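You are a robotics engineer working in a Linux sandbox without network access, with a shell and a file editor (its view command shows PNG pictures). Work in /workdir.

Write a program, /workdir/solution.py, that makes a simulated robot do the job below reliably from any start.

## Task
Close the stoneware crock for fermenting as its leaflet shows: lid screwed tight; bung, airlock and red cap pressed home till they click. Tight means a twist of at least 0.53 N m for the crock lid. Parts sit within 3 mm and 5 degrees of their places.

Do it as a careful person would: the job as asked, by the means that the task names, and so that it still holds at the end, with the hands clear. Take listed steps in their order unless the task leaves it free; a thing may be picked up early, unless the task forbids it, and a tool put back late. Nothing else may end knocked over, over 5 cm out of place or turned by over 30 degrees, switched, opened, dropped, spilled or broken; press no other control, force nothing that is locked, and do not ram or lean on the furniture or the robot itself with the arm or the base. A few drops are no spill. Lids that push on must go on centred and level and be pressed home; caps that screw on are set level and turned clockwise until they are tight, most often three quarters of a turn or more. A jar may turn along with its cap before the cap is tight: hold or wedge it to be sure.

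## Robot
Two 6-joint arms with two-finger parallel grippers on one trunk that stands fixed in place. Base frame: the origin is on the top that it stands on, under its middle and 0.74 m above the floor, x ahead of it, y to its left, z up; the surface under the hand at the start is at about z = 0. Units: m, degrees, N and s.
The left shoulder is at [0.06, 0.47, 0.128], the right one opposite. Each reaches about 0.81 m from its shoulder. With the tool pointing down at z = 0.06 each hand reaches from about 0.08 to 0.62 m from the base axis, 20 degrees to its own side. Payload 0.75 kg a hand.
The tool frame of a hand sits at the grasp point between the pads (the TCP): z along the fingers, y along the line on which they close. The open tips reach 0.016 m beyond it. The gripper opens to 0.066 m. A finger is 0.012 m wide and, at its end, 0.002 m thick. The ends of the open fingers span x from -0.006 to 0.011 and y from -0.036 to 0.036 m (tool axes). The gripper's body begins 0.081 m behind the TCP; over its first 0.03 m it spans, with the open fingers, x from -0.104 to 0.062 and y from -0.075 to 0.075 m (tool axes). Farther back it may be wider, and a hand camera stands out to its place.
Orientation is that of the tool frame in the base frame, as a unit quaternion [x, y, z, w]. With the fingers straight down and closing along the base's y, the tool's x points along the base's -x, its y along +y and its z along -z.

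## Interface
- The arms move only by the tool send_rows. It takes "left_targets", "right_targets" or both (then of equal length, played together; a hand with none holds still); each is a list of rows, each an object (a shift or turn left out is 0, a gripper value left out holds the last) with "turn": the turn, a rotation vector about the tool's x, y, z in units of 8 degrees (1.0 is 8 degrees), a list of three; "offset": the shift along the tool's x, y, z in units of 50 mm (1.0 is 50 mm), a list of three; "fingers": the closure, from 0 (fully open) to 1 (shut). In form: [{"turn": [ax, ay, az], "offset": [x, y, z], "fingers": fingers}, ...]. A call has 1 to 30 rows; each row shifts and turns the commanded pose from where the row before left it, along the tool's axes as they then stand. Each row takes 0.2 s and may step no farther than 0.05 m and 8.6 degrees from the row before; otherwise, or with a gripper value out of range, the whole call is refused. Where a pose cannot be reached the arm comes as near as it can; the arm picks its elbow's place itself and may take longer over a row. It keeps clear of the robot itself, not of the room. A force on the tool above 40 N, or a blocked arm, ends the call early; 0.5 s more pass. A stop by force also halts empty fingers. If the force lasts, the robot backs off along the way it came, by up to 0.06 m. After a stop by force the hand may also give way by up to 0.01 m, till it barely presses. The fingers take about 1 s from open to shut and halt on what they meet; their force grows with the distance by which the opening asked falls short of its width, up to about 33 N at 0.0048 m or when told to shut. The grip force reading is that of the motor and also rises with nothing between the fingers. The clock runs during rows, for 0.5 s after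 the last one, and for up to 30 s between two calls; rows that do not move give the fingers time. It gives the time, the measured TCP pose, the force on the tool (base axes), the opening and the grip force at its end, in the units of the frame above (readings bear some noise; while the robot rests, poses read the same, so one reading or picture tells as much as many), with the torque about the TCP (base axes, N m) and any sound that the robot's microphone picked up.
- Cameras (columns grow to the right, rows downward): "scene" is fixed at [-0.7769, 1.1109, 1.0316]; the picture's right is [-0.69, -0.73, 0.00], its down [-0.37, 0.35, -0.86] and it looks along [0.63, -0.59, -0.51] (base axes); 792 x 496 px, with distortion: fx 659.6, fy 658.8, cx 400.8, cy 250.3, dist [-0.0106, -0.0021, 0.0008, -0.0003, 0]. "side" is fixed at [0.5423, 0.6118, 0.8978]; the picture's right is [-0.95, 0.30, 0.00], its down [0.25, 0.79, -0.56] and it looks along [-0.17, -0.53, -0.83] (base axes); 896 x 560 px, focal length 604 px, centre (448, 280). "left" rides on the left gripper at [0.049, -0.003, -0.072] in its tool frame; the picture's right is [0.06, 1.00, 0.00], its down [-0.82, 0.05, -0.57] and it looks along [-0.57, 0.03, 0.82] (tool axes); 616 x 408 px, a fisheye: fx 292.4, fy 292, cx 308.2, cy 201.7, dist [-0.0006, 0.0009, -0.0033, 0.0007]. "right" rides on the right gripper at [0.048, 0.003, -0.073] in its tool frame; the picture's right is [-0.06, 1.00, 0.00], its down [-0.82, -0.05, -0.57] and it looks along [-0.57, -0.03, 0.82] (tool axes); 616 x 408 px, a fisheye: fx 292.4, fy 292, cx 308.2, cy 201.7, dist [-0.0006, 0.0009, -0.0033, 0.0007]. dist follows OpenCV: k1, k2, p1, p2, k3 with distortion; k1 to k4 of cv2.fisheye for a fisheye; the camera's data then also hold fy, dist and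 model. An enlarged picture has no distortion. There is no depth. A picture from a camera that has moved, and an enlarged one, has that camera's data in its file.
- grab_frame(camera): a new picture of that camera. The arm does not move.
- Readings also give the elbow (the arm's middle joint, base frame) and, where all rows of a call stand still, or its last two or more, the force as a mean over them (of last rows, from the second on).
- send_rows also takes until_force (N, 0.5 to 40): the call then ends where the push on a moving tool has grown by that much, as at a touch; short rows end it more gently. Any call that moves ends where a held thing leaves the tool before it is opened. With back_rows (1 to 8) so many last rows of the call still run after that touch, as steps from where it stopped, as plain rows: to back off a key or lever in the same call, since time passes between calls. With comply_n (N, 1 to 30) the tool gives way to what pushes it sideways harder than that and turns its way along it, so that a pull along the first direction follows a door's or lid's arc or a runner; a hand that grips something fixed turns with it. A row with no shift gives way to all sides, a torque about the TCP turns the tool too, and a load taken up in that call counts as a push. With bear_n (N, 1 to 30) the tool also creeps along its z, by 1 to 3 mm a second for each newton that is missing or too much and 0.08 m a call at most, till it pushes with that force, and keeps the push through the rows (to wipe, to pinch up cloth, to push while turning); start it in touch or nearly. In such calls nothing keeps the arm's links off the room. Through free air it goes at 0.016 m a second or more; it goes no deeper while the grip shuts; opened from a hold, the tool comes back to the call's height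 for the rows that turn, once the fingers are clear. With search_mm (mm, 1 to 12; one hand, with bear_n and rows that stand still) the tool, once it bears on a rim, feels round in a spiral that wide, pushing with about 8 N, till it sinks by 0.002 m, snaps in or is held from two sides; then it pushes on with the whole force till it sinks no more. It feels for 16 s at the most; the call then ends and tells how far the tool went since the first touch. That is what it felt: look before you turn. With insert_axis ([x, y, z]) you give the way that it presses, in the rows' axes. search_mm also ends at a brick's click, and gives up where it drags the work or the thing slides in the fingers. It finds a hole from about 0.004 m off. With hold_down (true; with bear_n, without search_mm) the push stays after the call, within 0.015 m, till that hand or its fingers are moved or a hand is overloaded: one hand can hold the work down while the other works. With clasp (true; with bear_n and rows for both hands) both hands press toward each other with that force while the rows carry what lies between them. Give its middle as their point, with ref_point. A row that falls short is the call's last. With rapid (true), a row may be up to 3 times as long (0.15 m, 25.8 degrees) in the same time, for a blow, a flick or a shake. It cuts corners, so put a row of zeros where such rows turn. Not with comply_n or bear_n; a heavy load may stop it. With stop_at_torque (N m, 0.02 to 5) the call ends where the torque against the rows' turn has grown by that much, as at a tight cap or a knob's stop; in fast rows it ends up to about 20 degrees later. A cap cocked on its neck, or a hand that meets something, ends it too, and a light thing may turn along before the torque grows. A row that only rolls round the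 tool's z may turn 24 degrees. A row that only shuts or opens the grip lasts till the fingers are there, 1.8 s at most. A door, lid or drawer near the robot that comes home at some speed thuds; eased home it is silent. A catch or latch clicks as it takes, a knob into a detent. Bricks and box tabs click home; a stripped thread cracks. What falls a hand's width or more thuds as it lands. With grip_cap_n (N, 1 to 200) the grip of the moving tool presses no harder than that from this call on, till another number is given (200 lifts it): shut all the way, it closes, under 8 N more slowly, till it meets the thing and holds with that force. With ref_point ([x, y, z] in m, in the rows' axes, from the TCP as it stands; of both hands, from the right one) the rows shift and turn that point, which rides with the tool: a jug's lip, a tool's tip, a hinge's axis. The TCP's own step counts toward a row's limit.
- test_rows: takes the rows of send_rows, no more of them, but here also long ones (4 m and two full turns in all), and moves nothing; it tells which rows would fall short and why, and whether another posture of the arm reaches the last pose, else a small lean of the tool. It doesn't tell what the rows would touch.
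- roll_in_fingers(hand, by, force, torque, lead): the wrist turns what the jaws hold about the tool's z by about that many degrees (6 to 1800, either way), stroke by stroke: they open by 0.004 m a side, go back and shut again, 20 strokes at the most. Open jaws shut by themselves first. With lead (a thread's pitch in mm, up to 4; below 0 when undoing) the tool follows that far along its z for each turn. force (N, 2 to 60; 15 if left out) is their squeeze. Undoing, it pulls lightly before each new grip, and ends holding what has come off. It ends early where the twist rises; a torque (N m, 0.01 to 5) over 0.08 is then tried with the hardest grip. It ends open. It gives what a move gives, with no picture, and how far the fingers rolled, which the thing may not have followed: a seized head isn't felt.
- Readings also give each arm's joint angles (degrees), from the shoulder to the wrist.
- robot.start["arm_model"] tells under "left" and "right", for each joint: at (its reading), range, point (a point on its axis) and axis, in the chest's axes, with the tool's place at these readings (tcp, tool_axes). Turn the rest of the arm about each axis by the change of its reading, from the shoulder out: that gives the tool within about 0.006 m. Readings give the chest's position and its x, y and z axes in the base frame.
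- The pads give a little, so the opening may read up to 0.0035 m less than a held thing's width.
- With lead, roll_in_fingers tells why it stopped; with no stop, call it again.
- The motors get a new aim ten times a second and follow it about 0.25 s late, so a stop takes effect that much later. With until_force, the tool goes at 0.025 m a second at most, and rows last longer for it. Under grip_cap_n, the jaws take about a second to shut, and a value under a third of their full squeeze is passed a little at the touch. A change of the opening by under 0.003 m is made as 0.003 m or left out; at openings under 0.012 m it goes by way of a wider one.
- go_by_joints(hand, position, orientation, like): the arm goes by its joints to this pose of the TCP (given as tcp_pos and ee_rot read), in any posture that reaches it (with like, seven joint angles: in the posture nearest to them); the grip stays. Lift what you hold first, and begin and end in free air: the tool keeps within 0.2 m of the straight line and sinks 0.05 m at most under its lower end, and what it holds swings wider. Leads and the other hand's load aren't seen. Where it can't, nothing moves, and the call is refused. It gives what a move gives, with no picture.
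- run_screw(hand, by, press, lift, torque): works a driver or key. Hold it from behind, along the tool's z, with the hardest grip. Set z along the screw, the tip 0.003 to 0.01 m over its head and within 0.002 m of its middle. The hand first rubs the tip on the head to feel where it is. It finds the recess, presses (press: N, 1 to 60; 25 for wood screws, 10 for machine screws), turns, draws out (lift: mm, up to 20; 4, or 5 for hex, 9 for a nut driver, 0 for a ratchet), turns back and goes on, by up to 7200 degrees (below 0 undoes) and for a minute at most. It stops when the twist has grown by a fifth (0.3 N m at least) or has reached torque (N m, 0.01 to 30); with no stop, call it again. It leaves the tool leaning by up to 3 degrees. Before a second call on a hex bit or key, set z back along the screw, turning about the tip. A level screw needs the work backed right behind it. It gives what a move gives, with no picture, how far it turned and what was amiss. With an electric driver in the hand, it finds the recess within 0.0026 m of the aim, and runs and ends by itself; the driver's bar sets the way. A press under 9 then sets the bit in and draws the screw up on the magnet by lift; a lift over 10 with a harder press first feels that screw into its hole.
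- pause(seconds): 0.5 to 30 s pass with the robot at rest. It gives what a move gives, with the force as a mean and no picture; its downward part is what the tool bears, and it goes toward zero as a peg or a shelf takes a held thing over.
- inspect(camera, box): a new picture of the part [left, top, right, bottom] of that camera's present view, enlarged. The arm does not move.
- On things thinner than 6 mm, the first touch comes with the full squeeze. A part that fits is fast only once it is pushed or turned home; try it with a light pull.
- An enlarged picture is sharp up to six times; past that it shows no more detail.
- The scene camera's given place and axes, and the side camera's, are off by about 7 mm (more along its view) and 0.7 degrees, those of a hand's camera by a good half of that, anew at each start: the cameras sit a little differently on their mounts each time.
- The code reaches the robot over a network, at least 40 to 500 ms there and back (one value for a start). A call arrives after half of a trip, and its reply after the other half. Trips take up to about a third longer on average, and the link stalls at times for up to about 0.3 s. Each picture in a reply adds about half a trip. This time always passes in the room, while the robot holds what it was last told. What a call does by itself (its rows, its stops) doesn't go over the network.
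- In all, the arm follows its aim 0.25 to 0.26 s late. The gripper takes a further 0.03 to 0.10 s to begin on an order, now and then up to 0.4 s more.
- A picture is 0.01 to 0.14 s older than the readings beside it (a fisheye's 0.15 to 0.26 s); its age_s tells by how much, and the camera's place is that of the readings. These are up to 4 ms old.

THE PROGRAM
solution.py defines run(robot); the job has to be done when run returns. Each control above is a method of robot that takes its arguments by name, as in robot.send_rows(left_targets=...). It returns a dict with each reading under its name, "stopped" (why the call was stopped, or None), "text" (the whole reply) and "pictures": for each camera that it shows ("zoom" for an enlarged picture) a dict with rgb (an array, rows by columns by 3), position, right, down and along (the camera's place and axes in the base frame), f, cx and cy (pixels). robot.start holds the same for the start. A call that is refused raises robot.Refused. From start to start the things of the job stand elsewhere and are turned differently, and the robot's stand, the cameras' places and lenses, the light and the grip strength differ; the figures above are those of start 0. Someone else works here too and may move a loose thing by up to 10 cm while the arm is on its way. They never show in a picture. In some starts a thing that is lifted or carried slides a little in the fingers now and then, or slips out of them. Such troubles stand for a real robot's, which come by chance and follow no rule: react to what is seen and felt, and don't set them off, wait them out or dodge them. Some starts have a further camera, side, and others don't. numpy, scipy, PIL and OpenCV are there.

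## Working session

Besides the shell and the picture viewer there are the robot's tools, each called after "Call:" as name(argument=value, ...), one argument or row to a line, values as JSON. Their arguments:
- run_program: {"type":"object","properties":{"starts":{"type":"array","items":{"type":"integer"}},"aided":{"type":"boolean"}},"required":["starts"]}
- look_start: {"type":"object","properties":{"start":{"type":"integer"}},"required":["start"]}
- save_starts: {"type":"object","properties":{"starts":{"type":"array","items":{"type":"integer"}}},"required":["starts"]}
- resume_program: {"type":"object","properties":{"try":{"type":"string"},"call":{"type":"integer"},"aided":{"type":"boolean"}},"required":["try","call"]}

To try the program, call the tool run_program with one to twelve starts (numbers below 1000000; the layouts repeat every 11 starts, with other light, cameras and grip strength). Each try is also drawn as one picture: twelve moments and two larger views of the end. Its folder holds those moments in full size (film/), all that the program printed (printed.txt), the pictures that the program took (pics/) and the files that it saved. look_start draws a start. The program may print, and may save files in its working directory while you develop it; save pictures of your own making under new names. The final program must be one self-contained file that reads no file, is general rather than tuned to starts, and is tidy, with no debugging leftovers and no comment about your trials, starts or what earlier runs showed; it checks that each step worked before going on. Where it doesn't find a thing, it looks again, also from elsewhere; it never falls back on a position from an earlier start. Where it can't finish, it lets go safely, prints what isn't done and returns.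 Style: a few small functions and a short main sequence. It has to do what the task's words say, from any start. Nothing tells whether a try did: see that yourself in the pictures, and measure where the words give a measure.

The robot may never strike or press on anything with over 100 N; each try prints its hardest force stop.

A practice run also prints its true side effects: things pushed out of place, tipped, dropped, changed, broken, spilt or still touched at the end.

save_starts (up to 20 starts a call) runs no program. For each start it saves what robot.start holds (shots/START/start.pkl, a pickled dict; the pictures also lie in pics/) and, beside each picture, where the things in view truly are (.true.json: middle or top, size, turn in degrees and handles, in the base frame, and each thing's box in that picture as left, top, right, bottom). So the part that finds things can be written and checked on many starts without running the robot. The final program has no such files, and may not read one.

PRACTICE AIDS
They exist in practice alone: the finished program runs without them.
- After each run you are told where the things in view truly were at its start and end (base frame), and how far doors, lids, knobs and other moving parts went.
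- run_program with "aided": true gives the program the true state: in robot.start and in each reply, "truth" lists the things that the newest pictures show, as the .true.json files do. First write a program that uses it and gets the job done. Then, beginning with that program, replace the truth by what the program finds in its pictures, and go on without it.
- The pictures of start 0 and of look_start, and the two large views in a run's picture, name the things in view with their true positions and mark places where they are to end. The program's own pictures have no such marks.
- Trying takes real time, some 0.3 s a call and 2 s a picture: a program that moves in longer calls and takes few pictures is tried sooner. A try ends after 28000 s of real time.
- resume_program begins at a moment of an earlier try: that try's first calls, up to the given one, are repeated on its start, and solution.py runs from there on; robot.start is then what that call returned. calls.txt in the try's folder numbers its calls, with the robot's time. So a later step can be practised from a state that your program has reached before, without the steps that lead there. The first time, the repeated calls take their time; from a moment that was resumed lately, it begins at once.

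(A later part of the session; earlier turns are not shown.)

Call:
run_program(
  starts=[1,4],
  aided=true,
)

```text
start 1: the program ran to its end; ended at 738 s after 444 calls; force stops 0; side effects: none; picture: runs/019_start1/film.png
truly, at the start (base frame, m): stoneware crock middle [0.272, 0.029, 0.081], turned 16.0 degrees; glass weight middle [0.244, 0.189, 0.017], turned -93.0 degrees; rubber seal middle [0.382, 0.207, 0.015], turned -103.0 degrees; airlock float middle [0.131, 0.2, 0.015], turned -128.0 degrees; crock lid middle [0.557, -0.197, 0.022], turned -55.0 degrees; rubber bung middle [0.391, -0.359, 0.013], turned 110.0 degrees; airlock middle [0.122, -0.214, 0.017], turned -32.0 degrees; airlock cap middle [0.23, -0.314, 0.006], turned -22.0 degrees; airlock holder middle [0.25, -0.18, 0.013], turned -90.0 degrees; seal rest middle [0.382, 0.207, 0.006], turned -103.0 degrees; fermenting crock leaflet middle [0.579, 0.286, 0.133], turned -92.0 degrees; light switch rocker middle [0.684, 0.15, 0.453], turned to 7.0 degrees (shut -7.0, open 7.0)
truly, at the end (base frame, m): stoneware crock middle [0.272, 0.028, 0.081], turned 15.0 degrees; glass weight middle [0.272, 0.03, 0.139], turned -125.0 degrees; rubber seal middle [0.273, 0.029, 0.161], turned -124.0 degrees; airlock float middle [0.272, 0.029, 0.229], turned -146.0 degrees; crock lid middle [0.272, 0.028, 0.17], turned -27.0 degrees; rubber bung middle [0.273, 0.028, 0.192], turned -171.0 degrees; airlock middle [0.273, 0.028, 0.223], turned -92.0 degrees; airlock cap middle [0.273, 0.028, 0.257], turned 78.0 degrees; airlock holder middle [0.25, -0.18, 0.013], turned -90.0 degrees; lemon quarter middle [0.171, -0.625, 0.019], turned -38.0 degrees; seal rest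 middle [0.382, 0.207, 0.006], turned -103.0 degrees; lemon quarter middle [0.074, -0.62, 0.019], turned -55.0 degrees; lemon board middle [0.12, -0.655, 0.005], turned -90.0 degrees; lemon quarter middle [0.163, -0.7, 0.019], turned -63.0 degrees; fermenting crock leaflet middle [0.579, 0.286, 0.133], turned -92.0 degrees
truly, parts that move: light switch rocker turns from -7 (shut) to 7 (open) degrees: 7 at the start, 7 to 7 on the way, 7 at the end
[310] airlock: send_rows was refused: row 1 steps farther than a row can; nothing moved
[443] The crock is closed.

start 4: the program ran to its end; ended at 452 s after 233 calls; force stops 0; side effects: none; picture: runs/019_start4/film.png
truly, at the start (base frame, m): stoneware crock middle [0.252, -0.05, 0.081], turned -180.0 degrees; glass weight middle [0.233, 0.141, 0.017], turned -95.0 degrees; rubber seal middle [0.396, 0.204, 0.015], turned -80.0 degrees; airlock float middle [0.14, 0.241, 0.015], turned 164.0 degrees; crock lid middle [0.437, -0.11, 0.022], turned -88.0 degrees; rubber bung middle [0.424, 0.08, 0.013], turned 82.0 degrees; airlock middle [0.236, -0.183, 0.017], turned 99.0 degrees; airlock cap middle [0.371, -0.387, 0.006], turned -104.0 degrees; airlock holder middle [0.3, -0.23, 0.013], turned -90.0 degrees; seal rest middle [0.396, 0.204, 0.006], turned -80.0 degrees; fermenting crock leaflet middle [0.629, 0.24, 0.133], turned -90.0 degrees
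truly, at the end (base frame, m): stoneware crock middle [0.253, -0.05, 0.081], turned -180.0 degrees; glass weight middle [0.252, -0.051, 0.139], turned -124.0 degrees; rubber seal middle [0.253, -0.05, 0.161], turned -112.0 degrees; airlock float middle [0.14, 0.241, 0.015], turned 164.0 degrees; crock lid middle [0.253, -0.05, 0.17], turned -63.0 degrees; rubber bung middle [0.424, 0.08, 0.013], turned 82.0 degrees; airlock middle [0.236, -0.183, 0.017], turned 99.0 degrees; airlock cap middle [0.371, -0.387, 0.006], turned -104.0 degrees; airlock holder middle [0.3, -0.23, 0.013], turned -90.0 degrees; seal rest middle [0.391, 0.208, 0.006], turned -75.0 degrees
truly, parts that move: light switch rocker turns from -7 (shut) to 7 (open) degrees: 7 at the start, 7 to 7 on the way, 7 at the end
[233] Stopped, since the lid is not tight. Not done: lid, bung, airlock, float, cap.
```

```bash
cd /workdir; ls; ls runs | tail -5; wc -l src/*.py dev/*.py; cat src/a_head.py src/b_belief.py
```

```text
dev
pics
runs
shots
solution.py
src
start0
016_start0
017_start0
018_start0
019_start1
019_start4
   128 src/a_head.py
    88 src/b_belief.py
   285 src/c_vision.py
    81 src/d_plan.py
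   161 src/e_move.py
    69 src/f_find.py
   220 src/g_steps.py
    47 src/h_main.py
    46 dev/base.py
    78 dev/cal.py
    18 dev/cal2.py
    30 dev/cal3.py
    22 dev/col.py
     5 dev/core.py
    13 dev/dbg.py
    18 dev/det.py
     8 dev/det2.py
    34 dev/ds.py
    24 dev/e1.py
    18 dev/e10.py
    31 dev/e11.py
    36 dev/e2.py
    40 dev/e3.py
    59 dev/e4.py
    21 dev/e5.py
     9 dev/e6.py
    24 dev/e7.py
    25 dev/e8.py
    44 dev/e9.py
    52 dev/exp.py
    60 dev/fing.py
   114 dev/fit0.py
    46 dev/geo.py
    33 dev/geo2.py
    65 dev/geo3.py
    36 dev/geo4.py
   102 dev/harness.py
    23 dev/mont.py
    11 dev/shapes0.py
    24 dev/t1.py
    19 dev/t2.py
    24 dev/t3.py
     9 dev/t4.py
    12 dev/t5.py
    28 dev/t6.py
  2340 total
"""Closes a fermenting crock: weight, seal, lid, bung, airlock, float and cap, in the leaflet's order.

Every part is a solid of revolution. Its outline is fitted in the hand cameras' pictures, and one
Kalman filter learns from these fits where the parts are and how far the arms are off their readings.
"""
from collections import namedtuple
from functools import partial
from itertools import product

import cv2
import numpy as np
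from numpy.linalg import inv, norm, solve
from scipy.spatial.transform import Rotation

MM, DEG = 1e-3, np.pi / 180
RANDOM = np.random.default_rng(0)
OTHER = {'left': 'right', 'right': 'left'}
SIDE = {'left': 1, 'right': -1}
YAWS = np.arange(0, 360, 10) * DEG

# Profile: (radius, height) in mm, anticlockwise. Edges: the corners of it that show as circles.
# Colour: log red/green, log green and log blue/green against the table's, each with its leeway.
Shape = namedtuple('Shape', 'profile edges colour leeway')
SHAPES = {
    'crock': Shape([(0, 0), (56.4, 0), (66, 15), (73, 30), (77, 45), (79.2, 60), (80, 75), (79.2, 92), (77.5, 103),
                    (73.2, 115), (67.5, 125), (59.6, 135), (54, 141), (54, 157), (42.5, 157), (42.5, 161.5),
                    (41, 161.5), (41, 100), (0, 100)], [7, 13, 16], (.42, -.9, -.45), (.25, .6, .5)),
    'weight': Shape([(0, 0), (37, 0), (37, 11), (35.3, 14), (10.9, 14), (10.9, 33), (0, 33)],
                    [1, 2], (-.17, -.1, -.06), (.06, .4, .06)),
    'seal': Shape([(44, 0), (53, 0), (53, 5.5), (44, 5.5), (44, 0)], [0, 1, 2, 3], (.86, -.8, -.36), (.25, .45, .2)),
    'lid': Shape([(0, 0), (59.8, 0), (59.8, 16), (58.3, 20), (19.8, 20), (19.8, 44), (11.7, 44), (10.5, 42.5),
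                  (10.5, 20), (0, 20)], [1, 3, 5, 7], (.06, 0, .02), (.04, .4, .06)),
    'bung': Shape([(0, 0), (8.5, 0), (10, 4.9), (10, 13.6), (14.55, 13.6), (14.55, 25.3), (6.2, 25.3), (4.6, 23.3),
                   (4.6, 1), (0, 1)], [1, 4, 5], (.06, -1.3, .03), (.15, .55, .15)),
    'airlock': Shape([(0, 0), (3.1, 0), (4.3, 2.9), (4.3, 19.1), (17.3, 19.1), (17.3, 43), (17.3, 43.9), (17.3, 74),
                      (14.9, 74), (14.9, 22), (0, 22)], [1, 4, 5, 6, 7, 8], (-.02, 0, .055), (.05, .3, .035)),
    'float': Shape([(0, 0), (11.35, 0), (11.35, 30), (0, 30)], [1, 2], (-.3, -.4, .44), (.3, .6, .22)),
    'cap': Shape([(0, 0), (20.8, 0), (20.8, 12), (0, 12)], [1, 2], (1.05, -1, -.05), (.4, .6, .2)),
}
PROFILE = {name: np.array(shape.profile) * MM for name, shape in SHAPES.items()}
GLASSY = ('weight', 'airlock')

# A finger in the tool frame, in mm, with y counted from its pad: cross-sections (z, x0, x1, y0, y1)
# that hold it, and the straight edges that a hand's own camera sees against the table.
FINGER = np.array([(15.3, -1.4, 8.3, 0, 1.6), (-14, -11.8, 14.2, 2.8, 14.4), (-45, -23, 28, 6, 32),
                   (-62, -28, 28, 8, 34)]) * MM
FINGER_EDGES = np.array([((8.3, 0, 15.25), (-1.4, -.1, 14.9)), ((-1.4, -.1, 14.9), (-11.8, 2.8, -14)),
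                         ((8.3, 1.6, 15.25), (14.2, 14.4, -14))]) * MM


# ---------------------------------------------------------------- frames and arm kinematics

def pose(R=np.eye(3), p=(0, 0, 0)):
    R, p = np.asarray(R), np.asarray(p)
    T = np.zeros(np.broadcast_shapes(R.shape[:-2], p.shape[:-1]) + (4, 4))
    T[..., :3, :3], T[..., :3, 3], T[..., 3, 3] = R, p, 1
    return T


def shift(x=0., y=0., z=0.):
    return pose(p=np.stack(np.broadcast_arrays(x, y, z), -1))


def spin(axis, angle):
    T, i, j = shift(0. * np.asarray(angle)), (axis + 1) % 3, (axis + 2) % 3
    T[..., i, i] = T[..., j, j] = np.cos(angle)
    T[..., j, i], T[..., i, j] = np.sin(angle), -np.sin(angle)
    return T


def up(height, T):
    return shift(z=height) @ T


def step(v):
    """The transform for a shift and a rotation vector."""
    return pose(Rotation.from_rotvec(v[..., 3:]).as_matrix(), v[..., :3])


def between(A, B):
    """The step that leads from A to B, in A's axes."""
    D = inv(A) @ B
    return np.concatenate([D[..., :3, 3], Rotation.from_matrix(D[..., :3, :3]).as_rotvec()], -1)


def carry(T, X):
    return X @ np.swapaxes(T[..., :3, :3], -1, -2) + T[..., None, :3, 3]


def unit(v):
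    return v / (norm(v, axis=-1, keepdims=True) + 1e-12)


UPPER_ARM, FOREARM, WRIST, ELBOW_SET = .3059, .3, .1997, 11.3 * DEG
JOINT_RANGE = np.array([(-150, -60, 33, -168, 17, -168), (150, 66, 165, 168, 120, 168)]) * DEG


def shoulder(hand):
    return shift(.06, .47 * SIDE[hand], .128)


def links(hand, q):
    """The frames of elbow and tool for joint angles q (swing, lean, bend, roll, pitch, twist)."""
    q = np.moveaxis(q, -1, 0)
    upper = shoulder(hand) @ spin(2, q[0]) @ spin(1, q[1] + ELBOW_SET)
    elbow = upper @ shift(z=UPPER_ARM) @ spin(1, q[2] - ELBOW_SET)
    return elbow, elbow @ shift(z=FOREARM) @ spin(2, q[3]) @ spin(1, q[4]) @ spin(2, q[5]) @ shift(z=WRIST)


def joints(hand, T):
    """The joint angles for tool pose T; out of reach the elbow comes out straight."""
    w = (T @ shift(z=-WRIST) - shoulder(hand))[..., :3, 3]
    far = norm(w, axis=-1)
    bend = np.arccos(np.clip((far ** 2 - UPPER_ARM ** 2 - FOREARM ** 2) / (2 * UPPER_ARM * FOREARM), -1, 1))
    lean = np.arccos(w[..., 2] / far) - np.arctan2(FOREARM * np.sin(bend), UPPER_ARM + FOREARM * np.cos(bend))
    swing = np.arctan2(w[..., 1], w[..., 0])
    W = spin(1, -lean - bend) @ spin(2, -swing) @ T
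    return np.stack([swing, lean - ELBOW_SET, bend + ELBOW_SET, np.arctan2(W[..., 1, 2], W[..., 0, 2]),
                     np.arccos(np.clip(W[..., 2, 2], -1, 1)), np.arctan2(W[..., 2, 1], -W[..., 2, 0])], -1)


def joint_room(q):
    return np.minimum(q - JOINT_RANGE[0], JOINT_RANGE[1] - q).min(-1)


def pointing(yaw, tilt):
    """The tool pointing down, its camera on the side opposite to yaw, then tilted towards yaw."""
    return spin(2, yaw) @ spin(1, np.pi - tilt)


# ---------------------------------------------------------------- what is known

def spread(mm, degrees):
    return np.r_[np.broadcast_to(mm, 3) * MM, np.broadcast_to(degrees, 3) * DEG]


ARM_ERRORS = {'joints': np.array([1.2, .6, .6, 3, 1.5, 2]) * DEG, 'base': spread(4, .4),
              'flex': spread(1, .25), 'mount': spread(3.5, .4)}


class Belief:
    """Kalman filter over blocks of six unknowns: the errors of each arm and the pose of each part."""

    def __init__(self, start):
        names = [(hand, error) for hand in SIDE for error in ARM_ERRORS] + list(SHAPES)
        self.block = {name: slice(6 * i, 6 * i + 6) for i, name in enumerate(names)}
        self.x, self.P = np.zeros(6 * len(names)), np.zeros((6 * len(names),) * 2)
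        self.reading, self.opening, self.parent, self.anchor = {}, {}, {}, {}
        self.read(start)
        self.mount = {hand: inv(self.reading[hand]) @ camera_pose(start['pictures'][hand]) for hand in SIDE}
        self.flexed_at = {hand: joints(hand, self.reading[hand]) for hand in SIDE}
        for hand in SIDE:
            for error, sigma in ARM_ERRORS.items():
                self.doubt((hand, error), sigma)

    def read(self, reply):
        for hand in SIDE:
            if hand + '_tcp_pos' in reply:
                turn = Rotation.from_quat(reply[hand + '_ee_rot']).as_matrix()
                self.reading[hand] = pose(turn, reply[hand + '_tcp_pos'])
                self.opening[hand] = reply[hand + '_opening']

    def doubt(self, name, sigma, keep=1.):
        b = self.block[name]
        self.x[b] *= keep
        self.P[b] *= keep
        self.P[:, b] *= keep
        self.P[b, b] += np.diag(sigma ** 2)

    def age(self, hand):
        """What the arm bends by is forgotten as its posture changes."""
        q = joints(hand, self.reading[hand])
        keep = .98 * np.exp(-(norm(q - self.flexed_at[hand]) / (30 * DEG)) ** 2)
        self.doubt((hand, 'flex'), ARM_ERRORS['flex'] * np.sqrt(1 - keep ** 2), keep)
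        self.flexed_at[hand] = q

    def put(self, name, T, parent, sigma):
        """From now on the part at T rides with parent: a hand, the crock or None for the table."""
        self.parent[name], self.anchor[name] = parent, inv(self.frame(parent)) @ T
        self.doubt(name, sigma, keep=0.)

    def frame(self, name, x=None):
        x = self.x if x is None else x
        if name is None:
            return np.eye(4)
        if name in SHAPES:
            return self.frame(self.parent[name], x) @ self.anchor[name] @ step(x[self.block[name]])
        offsets, base, flex = (x[self.block[name, error]] for error in ('joints', 'base', 'flex'))
        q = joints(name, self.reading[name])
        read, true = links(name, np.array([q, q + offsets]))[1]
        return shoulder(name) @ step(base) @ inv(shoulder(name)) @ true @ inv(read) @ self.reading[name] @ step(flex)

    def camera(self, hand, x=None):
        x = self.x if x is None else x
        return self.frame(hand, x) @ self.mount[hand] @ step(x[self.block[hand, 'mount']])

    def blocks_under(self, name):
        if name in SHAPES:
            return [name] + self.blocks_under(self.parent[name])
        return [(name, error) for error in ARM_ERRORS] if name else []

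    def seen_from(self, hand, name):
        """The pose of a part or hand in a camera's frame, and its Jacobian by the unknowns."""
        M, J = inv(self.camera(hand)) @ self.frame(name), np.zeros((6, len(self.x)))
        for block in set(self.blocks_under(hand) + self.blocks_under(name)):
            for i in np.arange(len(self.x))[self.block[block]]:
                x = self.x + 1e-5 * (np.arange(len(self.x)) == i)
                J[:, i] = between(M, inv(self.camera(hand, x)) @ self.frame(name, x)) / 1e-5
        return M, J

    def learn(self, J, H, g, floor):
        """Takes in a fit with information H and gradient g, trusting it no further than floor."""
        gain = self.P @ J.T @ inv(np.eye(6) + H @ (J @ self.P @ J.T + floor))
        self.x += gain @ g
        self.P -= gain @ H @ J @ self.P
        self.P = (self.P + self.P.T) / 2
```

```bash
cd /workdir; cat src/c_vision.py src/d_plan.py
```

```text
# ---------------------------------------------------------------- pictures

Fit = namedtuple('Fit', 'step H g share')
Find = namedtuple('Find', 'worth pose fit')


def camera_pose(picture):
    axes = np.array([picture['right'], picture['down'], picture['along']]).T
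    return pose(Rotation.from_matrix(axes).as_matrix(), picture['position'])


class View:
    """One picture of a hand's camera, fisheye or enlarged."""

    def __init__(self, hand, picture):
        self.hand, self.picture, self.rgb = hand, picture, picture['rgb'].astype(np.float32)
        self.tone = cv2.GaussianBlur(np.sqrt(self.rgb + 2), (0, 0), .8)
        gx, gy = (cv2.Sobel(self.tone, cv2.CV_32F, *d) / 8 for d in ((1, 0), (0, 1)))
        grain = np.dstack([(gx * gx - gy * gy).sum(2), (2 * gx * gy).sum(2)])
        strength = norm(grain, axis=2, keepdims=True)
        self.noise = max(.025, float(np.sqrt(np.median(strength))))
        self.grain = grain / (strength + (3 * self.noise) ** 2)
        self.free = np.zeros(self.rgb.shape[:2], np.uint8)
        self.free[3:-3, 3:-3] = 1
        if picture.get('model') == 'fisheye':
            v, u = np.indices(self.free.shape)
            self.free[np.hypot(u - picture['cx'], v - picture['cy']) > picture['f']] = 0

    def project(self, X):
        p, r = self.picture, np.hypot(X[..., 0], X[..., 1]) + 1e-12
        if p.get('model') == 'fisheye':
            angle = np.arctan2(r, X[..., 2])
            scale = angle * np.polyval([*p['dist'][::-1], 1], np.minimum(angle, 1.3) ** 2) / r
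        else:
            scale = 1 / np.maximum(X[..., 2], 1e-3)
        return X[..., :2] * scale[..., None] * [p['f'], p.get('fy', p['f'])] + [p['cx'], p['cy']]

    def trace(self, M, X, tangent):
        """The pixels of outline points and the outline's normals there."""
        uv = self.project(carry(M, X))
        return uv, unit(self.project(carry(M, X + 1e-4 * tangent)) - uv)[..., ::-1] * [1, -1]

    def cover(self, X):
        """Leaves out what lies behind the hull of these points."""
        if X[:, 2].max() > 0:
            uv = self.project(X[X[:, 2] > 0]).clip(-3000, 3000)
            hull = cv2.convexHull(np.round(uv).astype(np.int32))
            cv2.fillConvexPoly(self.free, hull, 0)
            cv2.polylines(self.free, [hull], True, 0, 5)


def lookup(image, uv):
    u, v = np.round(np.moveaxis(uv, -1, 0)).astype(int)
    return image[v.clip(0, image.shape[0] - 1), u.clip(0, image.shape[1] - 1)]


def outline(name, M, gap):
    """For poses M in a camera's frame: points on the part's outline, their tangents and normals, and which face it."""
    profile, M = PROFILE[name], M[..., None, :, :]
    run = np.diff(profile, axis=0)
    out = unit(run[:, ::-1] * [1, -1])
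    eye = -np.einsum('...ij,...i->...j', M[..., :3, :3], M[..., :3, 3])
    away, bearing = np.hypot(eye[..., 0], eye[..., 1]) + 1e-9, np.arctan2(eye[..., 1], eye[..., 0])
    pieces = []

    def add(r, z, angle, along, normal, shown):
        r, z, c, s, shown = np.broadcast_arrays(r, z, np.cos(bearing + angle), np.sin(bearing + angle), shown)
        pieces.append((np.stack([r * c, r * s, z], -1),
                       np.stack([along[0] * c - along[2] * s, along[0] * s + along[2] * c, along[1] + 0 * c], -1),
                       np.stack([normal[0] * c, normal[0] * s, normal[1] + 0 * c], -1), shown[..., None]))

    for i in SHAPES[name].edges:
        r, z = profile[i]
        angle = np.linspace(0, 2 * np.pi, max(8, int(2 * np.pi * r / gap)), endpoint=False)
        facing = [n[0] * (away * np.cos(angle) - r) + n[1] * (eye[..., 2] - z) > 0 for n in (out[i - 1], out[i])]
        add(r, z, angle, (0, 0, 1), out[i - 1] + out[i], facing[0] | facing[1])
    for (r, z), (dr, dz), normal in zip(profile, run, out):
        if dz > gap / 3:
            count = int(np.ceil(np.hypot(dr, dz) / gap))
            u, grazing = (np.arange(count) + .5) / count, (r + dr * (eye[..., 2] - z) / dz) / away
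            for side in (1, -1):
                add(r + u * dr, z + u * dz, side * np.arccos(grazing.clip(-1, 1)), unit(np.array([dr, dz, 0])),
                    normal, abs(grazing) < 1)
    X, tangent, normal, shown = (np.concatenate(column, -2) for column in zip(*pieces))
    return X, tangent, normal, shown[..., 0]


def hides(name, M, X):
    """Which points X of the camera's frame lie behind the part at M."""
    X, eye = carry(inv(M), X), inv(M)[:3, 3]
    ray, hit = eye - X, np.zeros(len(X), bool)
    for (r0, z0), (r1, z1) in zip(PROFILE[name], PROFILE[name][1:]):
        if z0 == z1:
            t = (z0 - X[:, 2]) / (ray[:, 2] + 1e-12)
            r = norm(X[:, :2] + t[:, None] * ray[:, :2], axis=1)
            hit |= (t > 0) & (t < 1) & ((r - r0) * (r - r1) <= 0)
            continue
        slope = (r1 - r0) / (z1 - z0)
        cone = lambda p, lead: np.c_[p[:, :2], 1j * (lead + slope * p[:, 2])]
        at, by = cone(X, r0 - slope * z0), cone(ray, 0)
        a, b, c = ((u * v).sum(1).real for u, v in ((by, by), (at, by), (at, at)))
        for side in (1, -1):
            t = (side * np.sqrt(np.maximum(b * b - a * c, 0)) - b) / (a + 1e-15)
            z = X[:, 2] + t * ray[:, 2]
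            hit |= (b * b > a * c) & (t > 0) & (t < 1) & ((z - z0) * (z - z1) <= 0)
    return hit


def likeness(view, M, X, tangent, shown, blur):
    """How well the picture's edges run along an outline, for each of the poses M."""
    uv, n = view.trace(M, X, tangent)
    grain = lookup(cv2.GaussianBlur(view.grain * view.free[..., None], (0, 0), blur), uv)
    along = grain[..., 0] * (n[..., 0] ** 2 - n[..., 1] ** 2) + grain[..., 1] * 2 * n[..., 0] * n[..., 1]
    return (along * shown).sum(-1) / np.maximum(shown.sum(-1), 1)


def scatter(S, count):
    return RANDOM.multivariate_normal(np.zeros(6), S, count, check_valid='ignore')


def rough_fit(view, M, S, X, tangent):
    """The step from M, within the covariance S, that lays the outline best on the picture's edges."""
    few = RANDOM.permutation(len(X))[:70]
    X, tangent = X[few], tangent[few]
    uv, size = view.project(carry(M, X)), 1.5
    blur = np.sqrt(np.mean((view.project(carry(M @ step(scatter(S, 50)), X)) - uv) ** 2))
    best, weight = np.zeros((1, 6)), inv(S + 1e-10 * np.eye(6))
    while blur * size > 1:
        tries = np.r_[best, best[RANDOM.integers(len(best), size=1200)] + size * scatter(S, 1200)]
        score = likeness(view, M @ step(tries), X, tangent, np.ones(len(X)), np.clip(blur * size / 8, .7, 5))
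        score *= np.exp(-np.einsum('ni,ij,nj->n', tries, weight, tries) / 150)
        best, size = tries[np.argsort(-score)[:20]], size / 2.5
    return best[0]


def nearest_edges(view, uv, n, reach):
    """How far along its normal each point has an edge, and how clear that edge is (0 to 1)."""
    s = np.arange(-reach - 1.5, reach + 1.6, .5)
    strips = [((uv + k * n[:, ::-1] * [1, -1])[:, None] + s[:, None] * n[:, None]).astype(np.float32)
              for k in (-1.5, 0, 1.5)]
    tone = np.mean([cv2.remap(view.tone, strip, None, cv2.INTER_LINEAR) for strip in strips], 0)
    slope = norm(tone[:, 2:] - tone[:, :-2], axis=2)
    before, at, after, s = slope[:, :-2], slope[:, 1:-1], slope[:, 2:], s[2:-2]
    peak = at * ((at >= before) & (at >= after))
    j = np.arange(len(uv)), (np.sqrt(peak) * np.exp(-(s / reach) ** 2)).argmax(1)
    fine = np.clip((before[j] - after[j]) / (before[j] - 2 * at[j] + after[j] - 1e-9), -1, 1) / 4
    return s[j[1]] + fine, peak[j] ** 2 / (peak[j] ** 2 + (3 * view.noise) ** 2)


def fine_fit(view, M, S, delta, points):
    """Refines the step from M on the edges. Gives it with its information, gradient and share of matched points."""
    for reach in (4, 3, 2, 2, 1.5, 1.5):
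        X, tangent = points(M @ step(delta))
        if len(X) < 12:
            return Fit(delta, np.zeros((6, 6)), np.zeros(6), 0.)
        uv, n = view.trace(M @ step(delta), X, tangent)
        off, clear = nearest_edges(view, uv, n, reach)
        A = ((view.project(carry(M @ step(delta + 1e-5 * np.eye(6)), X)) - uv) * n).sum(-1).T / 1e-5
        wanted = off + A @ delta
        for _ in range(4):
            weight = clear / (1 + ((wanted - A @ delta) / (reach / 3)) ** 2)
            H, g = A.T @ (A * weight[:, None]), A.T @ (wanted * weight)
            delta = S @ solve(np.eye(6) + H @ S, g)
    return Fit(delta, H, g, np.mean(clear * (abs(wanted - A @ delta) < 1)))


def finger_corners(opening, side):
    return np.array([[(x, side * (y + opening / 2), z) for x in (x0, x1) for y in (y0, y1)]
                     for z, x0, x1, y0, y1 in FINGER])


def cover_fingers(belief, view):
    for hand in SIDE:
        M = inv(belief.camera(view.hand)) @ belief.frame(hand)
        for side in (1, -1):
            corners = finger_corners(belief.opening[hand], side)
            rims = np.linspace(corners, corners[:, [1, 3, 0, 2]], 4, axis=1)
            slices = np.concatenate([np.linspace(a, b, 3) for a, b in zip(rims, rims[1:])]).reshape(-1, 16, 3)
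            for a, b in zip(slices, slices[1:]):
                view.cover(carry(M, np.r_[a, b]))


def fit_mount(belief, view):
    """Learns from the open fingers in a hand's own picture how its camera sits."""
    a, b = FINGER_EDGES[:, 0], FINGER_EDGES[:, 1]
    X = np.linspace(a, b, 18)[2:-2].reshape(-1, 3) + [0, belief.opening[view.hand] / 2, 0]
    X, tangent = (np.r_[v, v * [1, -1, 1]] for v in (X, np.tile(unit(b - a), (14, 1))))
    M, J = belief.seen_from(view.hand, view.hand)
    S = J @ belief.P @ J.T
    _, H, g, share = fine_fit(view, M, S, rough_fit(view, M, S, X, tangent), lambda _: (X, tangent))
    if share > .6:
        belief.learn(J, H, g, np.diag(spread(.15, .05) ** 2))
    return share > .6


def visible_outline(belief, view, name, M):
    size = PROFILE[name].max()
    X, tangent, normal, shown = outline(name, M, np.clip(5 * norm(M[:3, 3]) / view.picture['f'], size / 60, size / 8))
    skin = carry(M, X + .3 * MM * normal)
    shown &= lookup(view.free, view.project(skin)) > 0
    for other in {name, *belief.parent}:
        if (other == name or other not in GLASSY) and shown.any():
            at = M if other == name else inv(belief.camera(view.hand)) @ belief.frame(other)
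            shown[shown] = ~hides(other, at, skin[shown])
    return X[shown], tangent[shown]


def match(belief, view, name, M, S):
    """Fits a part's outline within S of the pose M, as fine_fit does; None if too little of it is in sight."""
    X, tangent = visible_outline(belief, view, name, M)
    if len(X) >= 20:
        return fine_fit(view, M, S, rough_fit(view, M, S, X, tangent), partial(visible_outline, belief, view, name))


def fit_part(belief, view, name):
    """Fits a part near where it is believed to be. True if it is there, False if not, None if it can't be seen."""
    if len(visible_outline(belief, view, name, inv(belief.camera(view.hand)) @ belief.frame(name))[0]) < 20:
        return None
    M, J = belief.seen_from(view.hand, name)
    fit = match(belief, view, name, M, J @ belief.P @ J.T)
    if fit.share > .5:
        learn_fit(belief, view, name, fit)
    return bool(fit.share > .5)


def learn_fit(belief, view, name, fit):
    """Takes in a fit, allowing for the errors of the part's shape and of the picture."""
    M, J = belief.seen_from(view.hand, name)
    sight, size, pixel = unit(inv(M)[:3, 3]), PROFILE[name].max(), norm(M[:3, 3]) / view.picture['f']
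    floor = np.diag(np.r_[[(.1 * MM + .2 * pixel) ** 2] * 3, [((.15 * MM + .3 * pixel) / size) ** 2] * 3])
    floor[:3, :3] += np.outer(sight, sight) * (norm(M[:3, 3]) * (.05 * MM + .2 * pixel) / size) ** 2
    belief.learn(J, fit.H / 2, fit.g / 2, floor)


TABLE = np.mgrid[.03:.64:.004, -.56:.5:.004, 0:1].reshape(3, -1).T


def skin_points(name, share=1.):
    """Points on the part's surface, or drawn in to that share of its size."""
    middle = PROFILE[name].mean(0)
    r, z = (middle + share * (PROFILE[name] - middle)).T
    return carry(spin(2, np.arange(8) * np.pi / 4), np.c_[r, 0 * r, z]).reshape(-1, 3)


def resting_poses(name):
    """The ways in which a part may rest on the table, with its middle over the origin."""
    radius, height = PROFILE[name].max(0)
    if name == 'airlock':
        return spin(2, np.arange(0, 360, 15) * DEG) @ shift(z=radius) @ spin(1, np.pi / 2) @ shift(z=-height / 2)
    return shift(z=np.array([12 * MM * (name == 'seal')]))


def colour_map(view, table, colour, leeway):
    """How near each pixel comes to a colour (0 to 1), given pixels of which most show the bare table."""
    hue = np.log(cv2.GaussianBlur(view.rgb, (0, 0), 1.2) + 6)
    hue -= hue[..., 1:2] * [1, 0, 1]
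    hue -= np.median(lookup(hue, table), 0)
    return view.free / (1 + (((hue - colour) / leeway) ** 2).sum(-1) ** 2 / 4)


def search(belief, view, name):
    """Looks for a part on all of the table in view, by colour and outline. Gives the likeliest place, if any."""
    eye, rests, size = inv(belief.camera(view.hand)), resting_poses(name), PROFILE[name].max()
    uv = view.project(carry(eye, TABLE))
    in_view = (lookup(view.free, uv) > 0) & (norm(carry(eye, TABLE), axis=1) < .6)
    if in_view.sum() < 50:
        return None
    spots, uv, inside = pose(p=TABLE[in_view]), uv[in_view], RANDOM.permutation(skin_points(name, .75))[:48]
    like = colour_map(view, uv, SHAPES[name].colour, SHAPES[name].leeway)
    colour = lambda M: lookup(like, view.project(carry(M, inside))).mean(-1)
    scale = view.picture['f'] / np.median(norm((eye @ spots)[:, :3, 3], axis=1))
    busy = lookup(cv2.GaussianBlur(norm(view.grain, axis=2) * view.free, (0, 0), 14 * MM * scale), uv)
    spots = spots[np.argsort(-colour(eye @ spots @ rests[0]) * busy)[:max(300, 2000 // len(rests))]]
    M = (eye @ spots[:, None] @ rests).reshape(-1, 4, 4)
    X, tangent, _, shown = outline(name, M, size / 10)
    score, finds = colour(M) ** 2 * likeness(view, M, X, tangent, shown, max(1.5, 1.8 * MM * scale)), []
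    for _ in range(5):
        best = M[score.argmax()]
        score[(norm(M[:, :3, 3] - best[:3, 3], axis=1) < 12 * MM) & (M[:, :3, 2] @ best[:3, 2] > .9)] = -1
        fit = match(belief, view, name, best, np.diag(spread(4, (4, 4, 0)) ** 2))
        if fit:
            finds.append(Find(fit.share * colour(best @ step(fit.step)), inv(eye) @ best, fit))
    return max(finds, key=lambda find: find.worth, default=None)


# ---------------------------------------------------------------- keeping clear

# Balls (x, y, z, radius in mm) that hold the hand's body, its camera and the wrist, in the tool frame.
BODY = np.array([(0, 48, -98, 28), (0, -48, -98, 28), (0, 0, -120, 40), (-45, 0, -115, 25), (-85, 0, -112, 34),
                 (46, 0, -86, 20), (0, 0, -165, 38), (0, 0, -200, 42)]) * MM
FINGER_BALLS = np.array([(3, 1, 11, 4), (2, 4, 0, 8), (1, 8, -14, 13), (2, 18, -45, 24)]) * MM


def arm_balls(hand, q, opening):
    """Centres and radii of balls round the fingers, the hand and the forearm."""
    elbow, tool = links(hand, q)
    finger = FINGER_BALLS + [0, opening / 2, 0, 0]
    balls = np.r_[finger, finger * [1, -1, 1, 1], BODY]
    forearm = np.linspace((0, 0, 0), (0, 0, .24), 5)
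    return np.concatenate([carry(tool, balls[:, :3]), carry(elbow, forearm)], -2), np.r_[balls[:, 3], [.04] * 5]


def distance_to(name, T, X):
    """How far the points X are from the surface of a part at T."""
    X, corner, run = carry(inv(T), X), PROFILE[name][:-1], np.diff(PROFILE[name], axis=0)
    off = np.stack([np.hypot(X[..., 0], X[..., 1]), X[..., 2]], -1)[..., None, :] - corner
    along = ((off * run).sum(-1) / (run * run).sum(-1)).clip(0, 1)
    return norm(off - along[..., None] * run, axis=-1).min(-1)


def clearance(belief, hand, q, opening, touching=()):
    """The least distance of the arm, and of what it carries, from everything else, for each posture q."""
    X, r = arm_balls(hand, q, opening)
    tips = 2 * len(FINGER_BALLS)
    gaps = [norm(X[:, :tips + len(BODY)] - shoulder(hand)[:3, 3], axis=-1) - r[:tips + len(BODY)] - .07]
    for name, parent in belief.parent.items():
        if parent == hand and name not in touching:
            held = carry(inv(belief.frame(hand)) @ belief.frame(name), skin_points(name))
            X, r = np.concatenate([X, carry(links(hand, q)[1], held)], -2), np.r_[r, np.zeros(len(held))]
    other, other_r = arm_balls(OTHER[hand], joints(OTHER[hand], belief.frame(OTHER[hand])), .066)
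    solid = slice(tips if touching else 0, None)
    x, y, z = np.moveaxis(X, -1, 0)
    leaflet = np.maximum(.51 * z - .86 * (x - .48), .02 - y)
    gaps += [(np.minimum(z, leaflet) - r)[:, solid], np.hypot(x, y) - r - .045, .66 - x - r,
             (norm(X[..., None, :] - other, axis=-1) - other_r).min(-1) - r - .01]
    for name, parent in belief.parent.items():
        if parent != hand:
            gaps.append((distance_to(name, belief.frame(name), X) - r)[:, solid if name in touching else slice(None)])
    return np.concatenate(gaps, -1).min(-1)


def ease(belief, hand, T, opening, touching=()):
    """How comfortable each of the tool poses T is: 1 at best, below 0 where it can't be taken."""
    q = joints(hand, T.reshape(-1, 4, 4))
    worth = np.minimum(joint_room(q) / (20 * DEG), 1)
    can = worth > 0
    if can.any():
        worth[can] = np.minimum(worth[can], clearance(belief, hand, q[can], opening, touching) / .025)
    return worth.reshape(T.shape[:-2])


def joint_path(stops):
    """Postures through the stops, near enough to each other to be rows."""
    legs = [np.linspace(a, b, 2 + int(norm((b - a) * [1.4, 1.4, 1.2, .8, .9, .8]) / (5 * DEG)))[1:]
            for a, b in zip(stops, stops[1:])]
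    return np.concatenate([stops[:1], *legs])


def route(belief, hand, goal):
    """A clear way to the goal in joint angles, straight or through one or two stops; None if there is none."""
    start, end = joints(hand, belief.frame(hand)), joints(hand, goal)
    gap = lambda q: clearance(belief, hand, q, belief.opening[hand])
    ends, ways = gap(np.array([start, end])), []
    for attempt in range(300):
        share = np.sort(RANDOM.random((min(attempt, 1 + attempt % 2), 1)), 0)
        lift = RANDOM.normal([0, -10, 0, 0, 0, 0], [12, 12, 15, 8, 15, 8], (len(share), 6)) * DEG * (1 + attempt / 100)
        q = joint_path(np.array([start, *(start + share * (end - start) + lift).clip(*JOINT_RANGE), end]))
        run = np.r_[0, np.cumsum(norm(np.diff(q, axis=0), axis=1))]
        wanted = np.minimum(.035, np.minimum(ends[0] + .02 * run, ends[1] + .02 * (run[-1] - run)) - .004)
        if (gap(q) > wanted).all():
            ways.append(q)
            if attempt == 0 or len(ways) == 4:
                break
    return min(ways, key=len) if ways else None
```

```bash
cd /workdir; cat src/e_move.py src/f_find.py
```

```text
# ---------------------------------------------------------------- moving and looking

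class Trouble(Exception):
    """A step that went wrong and may be tried again."""


OPEN = .066
PLAY = np.array([.1, .75, .28, .1, .18, .15]) * DEG     # how far a joint's aim leads before it follows
TIP = shift(3 * MM, 0, 13 * MM)
FINE, ROUGH = spread((.7, .7, 2), (.7, .7, 3)), spread((2, 2, 3), (1.5, 1.5, 3))


class Cell:
    """The robot together with what is known about it and its work."""

    def __init__(self, robot):
        self.robot, self.belief, self.felt = robot, Belief(robot.start), robot.start
        self.frame, self.slack = self.belief.frame, {hand: np.zeros(6) for hand in SIDE}
        self.moved, self.heard = False, ''

    def call(self, control, **arguments):
        try:
            reply = getattr(self.robot, control)(**arguments)
        except self.robot.Refused as refusal:
            raise Trouble(f'{control} was refused: {refusal}')
        self.belief.read(reply)
        self.felt, self.moved = {**self.felt, **reply}, control == 'send_rows'
        self.heard += str(reply.get('heard') or '')
        return reply

    def send(self, hand, rows, **options):
        """Plays the rows. True if they ended at the torque asked for; any other stop is trouble."""
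        for first in range(0, len(rows), 30):
            stopped = self.call('send_rows', **{hand + '_targets': rows[first:first + 30]}, **options)['stopped']
            if stopped and 'torque grew' in stopped:
                return True
            if stopped:
                raise Trouble(stopped)
        return False

    def play(self, hand, postures, **options):
        """Goes through the postures, from the present one on, taking up each joint's slack where it turns back."""
        aims = [joints(hand, self.belief.reading[hand]) + self.slack[hand]]
        for move in np.diff(postures, axis=0):
            slack = np.where(abs(move) > 1e-6, np.sign(move) * PLAY, self.slack[hand])
            aims.append(aims[-1] + move + slack - self.slack[hand])
            self.slack[hand] = slack
        path = links(hand, np.array(aims))[1]
        rows = [{'offset': list(v[:3] / .05), 'turn': list(v[3:] / (8 * DEG))} for v in between(path[:-1], path[1:])]
        return self.send(hand, rows, **options)

    def held(self, hand):
        return next((name for name, parent in self.belief.parent.items() if parent == hand), None)

    def miss(self, hand, T, goal):
        """The shift and turn in base axes from tool pose T to the goal, at the held part or else at the fingertips."""
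        point = inv(self.frame(hand)) @ self.frame(self.held(hand)) if self.held(hand) else TIP
        v, R = between(T @ point, goal @ point), (T @ point)[:3, :3]
        return np.concatenate([v[..., :3] @ R.T, v[..., 3:] @ R.T], -1)

    def near(self, hand, goal, allowed):
        return abs(self.miss(hand, self.frame(hand), goal) / allowed).max() < 1

    def glide(self, hand, goal, allowed=FINE):
        """One short move towards the goal. Joints whose sticking would do more harm than good stay as they are."""
        q = joints(hand, self.frame(hand))
        wanted, here = joints(hand, goal) - q, links(hand, q)[1]
        J = self.miss(hand, here, links(hand, q + 1e-6 * np.eye(6))[1]).T / 1e-6 / allowed[:, None]
        choices = []
        for used in np.array(list(np.ndindex((2,) * 6)))[1:]:
            move = np.linalg.lstsq(J * used, J @ wanted, rcond=1e-9)[0] * used
            unsure = used * (.06 * DEG + .03 * abs(move) + .1 * abs(np.sign(move) * PLAY - self.slack[hand]))
            choices.append((np.hypot(norm(J @ (move - wanted)), norm(J * unsure)), move))
        move = min(choices, key=lambda choice: choice[0])[1]
        count = 1 + int(abs(move).max() / (2 * DEG))
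        self.play(hand, np.linspace(q, q + move, count + 1)[[*range(count + 1), -1]])

    def touches(self, hand):
        """Whether the hand bears on something with more than its joints' friction can feign."""
        return self.felt[hand + '_wrist_force'][2] > 9

    def settle(self, hand, goal, allowed=FINE, tries=6):
        """Repeats short moves until the soft arm really rests at the goal, but not against something in the way."""
        strain = np.zeros(3)
        for _ in range(tries):
            if self.near(hand, goal, allowed) or self.touches(hand) or norm(strain) > 14 * MM:
                break
            self.glide(hand, goal, allowed)
            strain += self.miss(hand, self.frame(hand), goal)[:3]

    def lift(self, hand, height):
        goal = up(height, self.frame(hand))
        self.glide(hand, goal)
        if not self.near(hand, goal, spread(12, 10)):
            self.glide(hand, goal)

    def bearing(self, hand, force):
        """The options that make a call press straight down with this force."""
        return {'bear_n': force, 'insert_axis': list(-self.frame(hand)[2, :3])}

    def press(self, hand, force, **options):
        self.send(hand, [{}] * 7, **self.bearing(hand, force), **options)

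    def travel(self, hand, goal):
        if not self.near(hand, goal, spread(10, 4)):
            postures = route(self.belief, hand, goal)
            if postures is None:
                raise Trouble(f'no clear way for the {hand} hand')
            self.play(hand, postures)
            self.settle(hand, goal, spread(10, 4), 2)

    def fingers(self, hand, opening):
        if abs(self.belief.opening[hand] - min(opening, OPEN)) > 2 * MM:
            self.send(hand, [{'fingers': float(np.clip(1 - opening / OPEN, 0, 1))}, {}])

    def view(self, hand, around=None):
        """A new picture of the hand's camera, enlarged round the given points if there are any."""
        if self.moved:
            self.call('pause', seconds=.5)
        if around is None:
            picture = self.call('grab_frame', camera=hand)['pictures'][hand]
        else:
            wide = self.robot.start['pictures'][hand]
            uv = View(hand, wide).project(carry(inv(self.belief.camera(hand)), around))
            half = np.clip(.6 * np.ptp(uv, axis=0).max() + 8, 52, 180)
            middle = ((uv.min(0) + uv.max(0)) / 2).clip(half, np.array(wide['rgb'].shape[1::-1]) - half)
            box = [int(v) for v in np.r_[middle - half, middle + half]]
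            picture = self.call('inspect', camera=hand, box=box)['pictures']['zoom']
        self.belief.age(hand), self.belief.age(OTHER[hand])
        view = View(hand, picture)
        cover_fingers(self.belief, view)
        return view

    def look(self, hand, around=None):
        """Fits every known part in a new picture. Tells for each whether it was there, as fit_part does."""
        view = self.view(hand, around)
        return {name: fit_part(self.belief, view, name) for name in self.belief.parent}

    def skin(self, name, share=1.):
        return carry(self.frame(name), skin_points(name, share))


def rest(cell, *hands):
    for hand in hands:
        cell.travel(hand, shift(.2, .36 * SIDE[hand], .3) @ pointing(-40 * DEG * SIDE[hand], 0))


def watch(cell, hand, target, distance, tilts, across=None):
    """Brings the hand's camera to that distance from a point, if possible looking across the given direction."""
    yaw, tilt = (a.ravel() for a in np.meshgrid(YAWS, np.array(tilts) * DEG))
    T = shift(*target) @ pointing(yaw, tilt) @ shift(z=-distance) @ spin(1, 14 * DEG) @ shift(-.049, 0, .072)
    worth = ease(cell.belief, hand, T, OPEN)
    if worth.max() < .2:
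        raise Trouble(f'the {hand} camera finds no place to look from')
    worth += -.15 * norm(joints(hand, T)[:, [3, 5]], axis=1) - 9 * (worth < .2) + .1 * RANDOM.random(len(T))
    if across is not None:
        worth -= .4 * abs(T[:, :3, 1] @ across)
    cell.fingers(hand, OPEN)
    cell.travel(hand, T[worth.argmax()])


# ---------------------------------------------------------------- finding the parts

LOOKOUTS = [(.3, .03), (.15, .12), (.46, .16), (.3, .32), (.48, .36), (.14, .3), (.5, 0)]


def sliding(T, mm, degrees):
    """The spread of a part at T that may have slid and turned on what it rests on."""
    upward = abs(T[2, :3])
    return spread(mm * np.sqrt(1.001 - upward ** 2), degrees * upward * [1, 1, 0])


def spot(cell, view, name):
    """Searches a picture for a part, and takes the place for true if an enlarged picture bears it out."""
    found = search(cell.belief, view, name)
    if not found or found.worth < .28:
        return False
    close = cell.view(view.hand, carry(found.pose, skin_points(name, 1.5)))
    found = search(cell.belief, close, name)
    if not found or found.worth < .4:
        return False
    level = spread(8 if name == 'seal' else .5, (.3, .3, 0))
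    cell.belief.put(name, found.pose, None, sliding(found.pose, 40, 15) + level)
    learn_fit(cell.belief, close, name, found.fit)
    return True


def scan(cell, hand, target, distance, tilts, wanted):
    """Looks at a place on the table for the wanted parts. Gives those that are still missing."""
    try:
        watch(cell, hand, (*target, 0), distance, tilts)
    except Trouble:
        return wanted
    view = cell.view(hand)
    for name in cell.belief.parent:
        fit_part(cell.belief, view, name)
    return [name for name in wanted if not spot(cell, view, name)]


def survey(cell, wanted, at_least=0):
    """Looks over the table from above, then from aslant, until the wanted parts are found."""
    for tilts in ((10, 20, 30), (35, 45)):
        for first, last in ((0, 4), (4, None)):
            for hand in SIDE:
                for count, (x, y) in enumerate(LOOKOUTS[first:last]):
                    if wanted or count < at_least:
                        wanted = scan(cell, hand, (x, y * SIDE[hand]), .37, tilts, wanted)
                rest(cell, hand)
            if not wanted:
                return
    raise Trouble('not found: ' + ', '.join(wanted))


def find(cell, name):
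    """Looks closely for a part where it was last, and if it has gone, everywhere else."""
    place = (cell.frame(name) @ shift(z=PROFILE[name][:, 1].max() / 2))[:2, 3]
    hand = 'left' if place[1] > 0 else 'right'
    cell.belief.parent.pop(name)
    missing = scan(cell, hand, place, .25, (10, 20, 30), [name])
    rest(cell, hand)
    survey(cell, missing)


def get_bearings(cell):
    for hand in SIDE:
        fit_mount(cell.belief, View(hand, cell.robot.start['pictures'][hand]))
    rest(cell, *SIDE)
    survey(cell, list(SHAPES), at_least=3)
```

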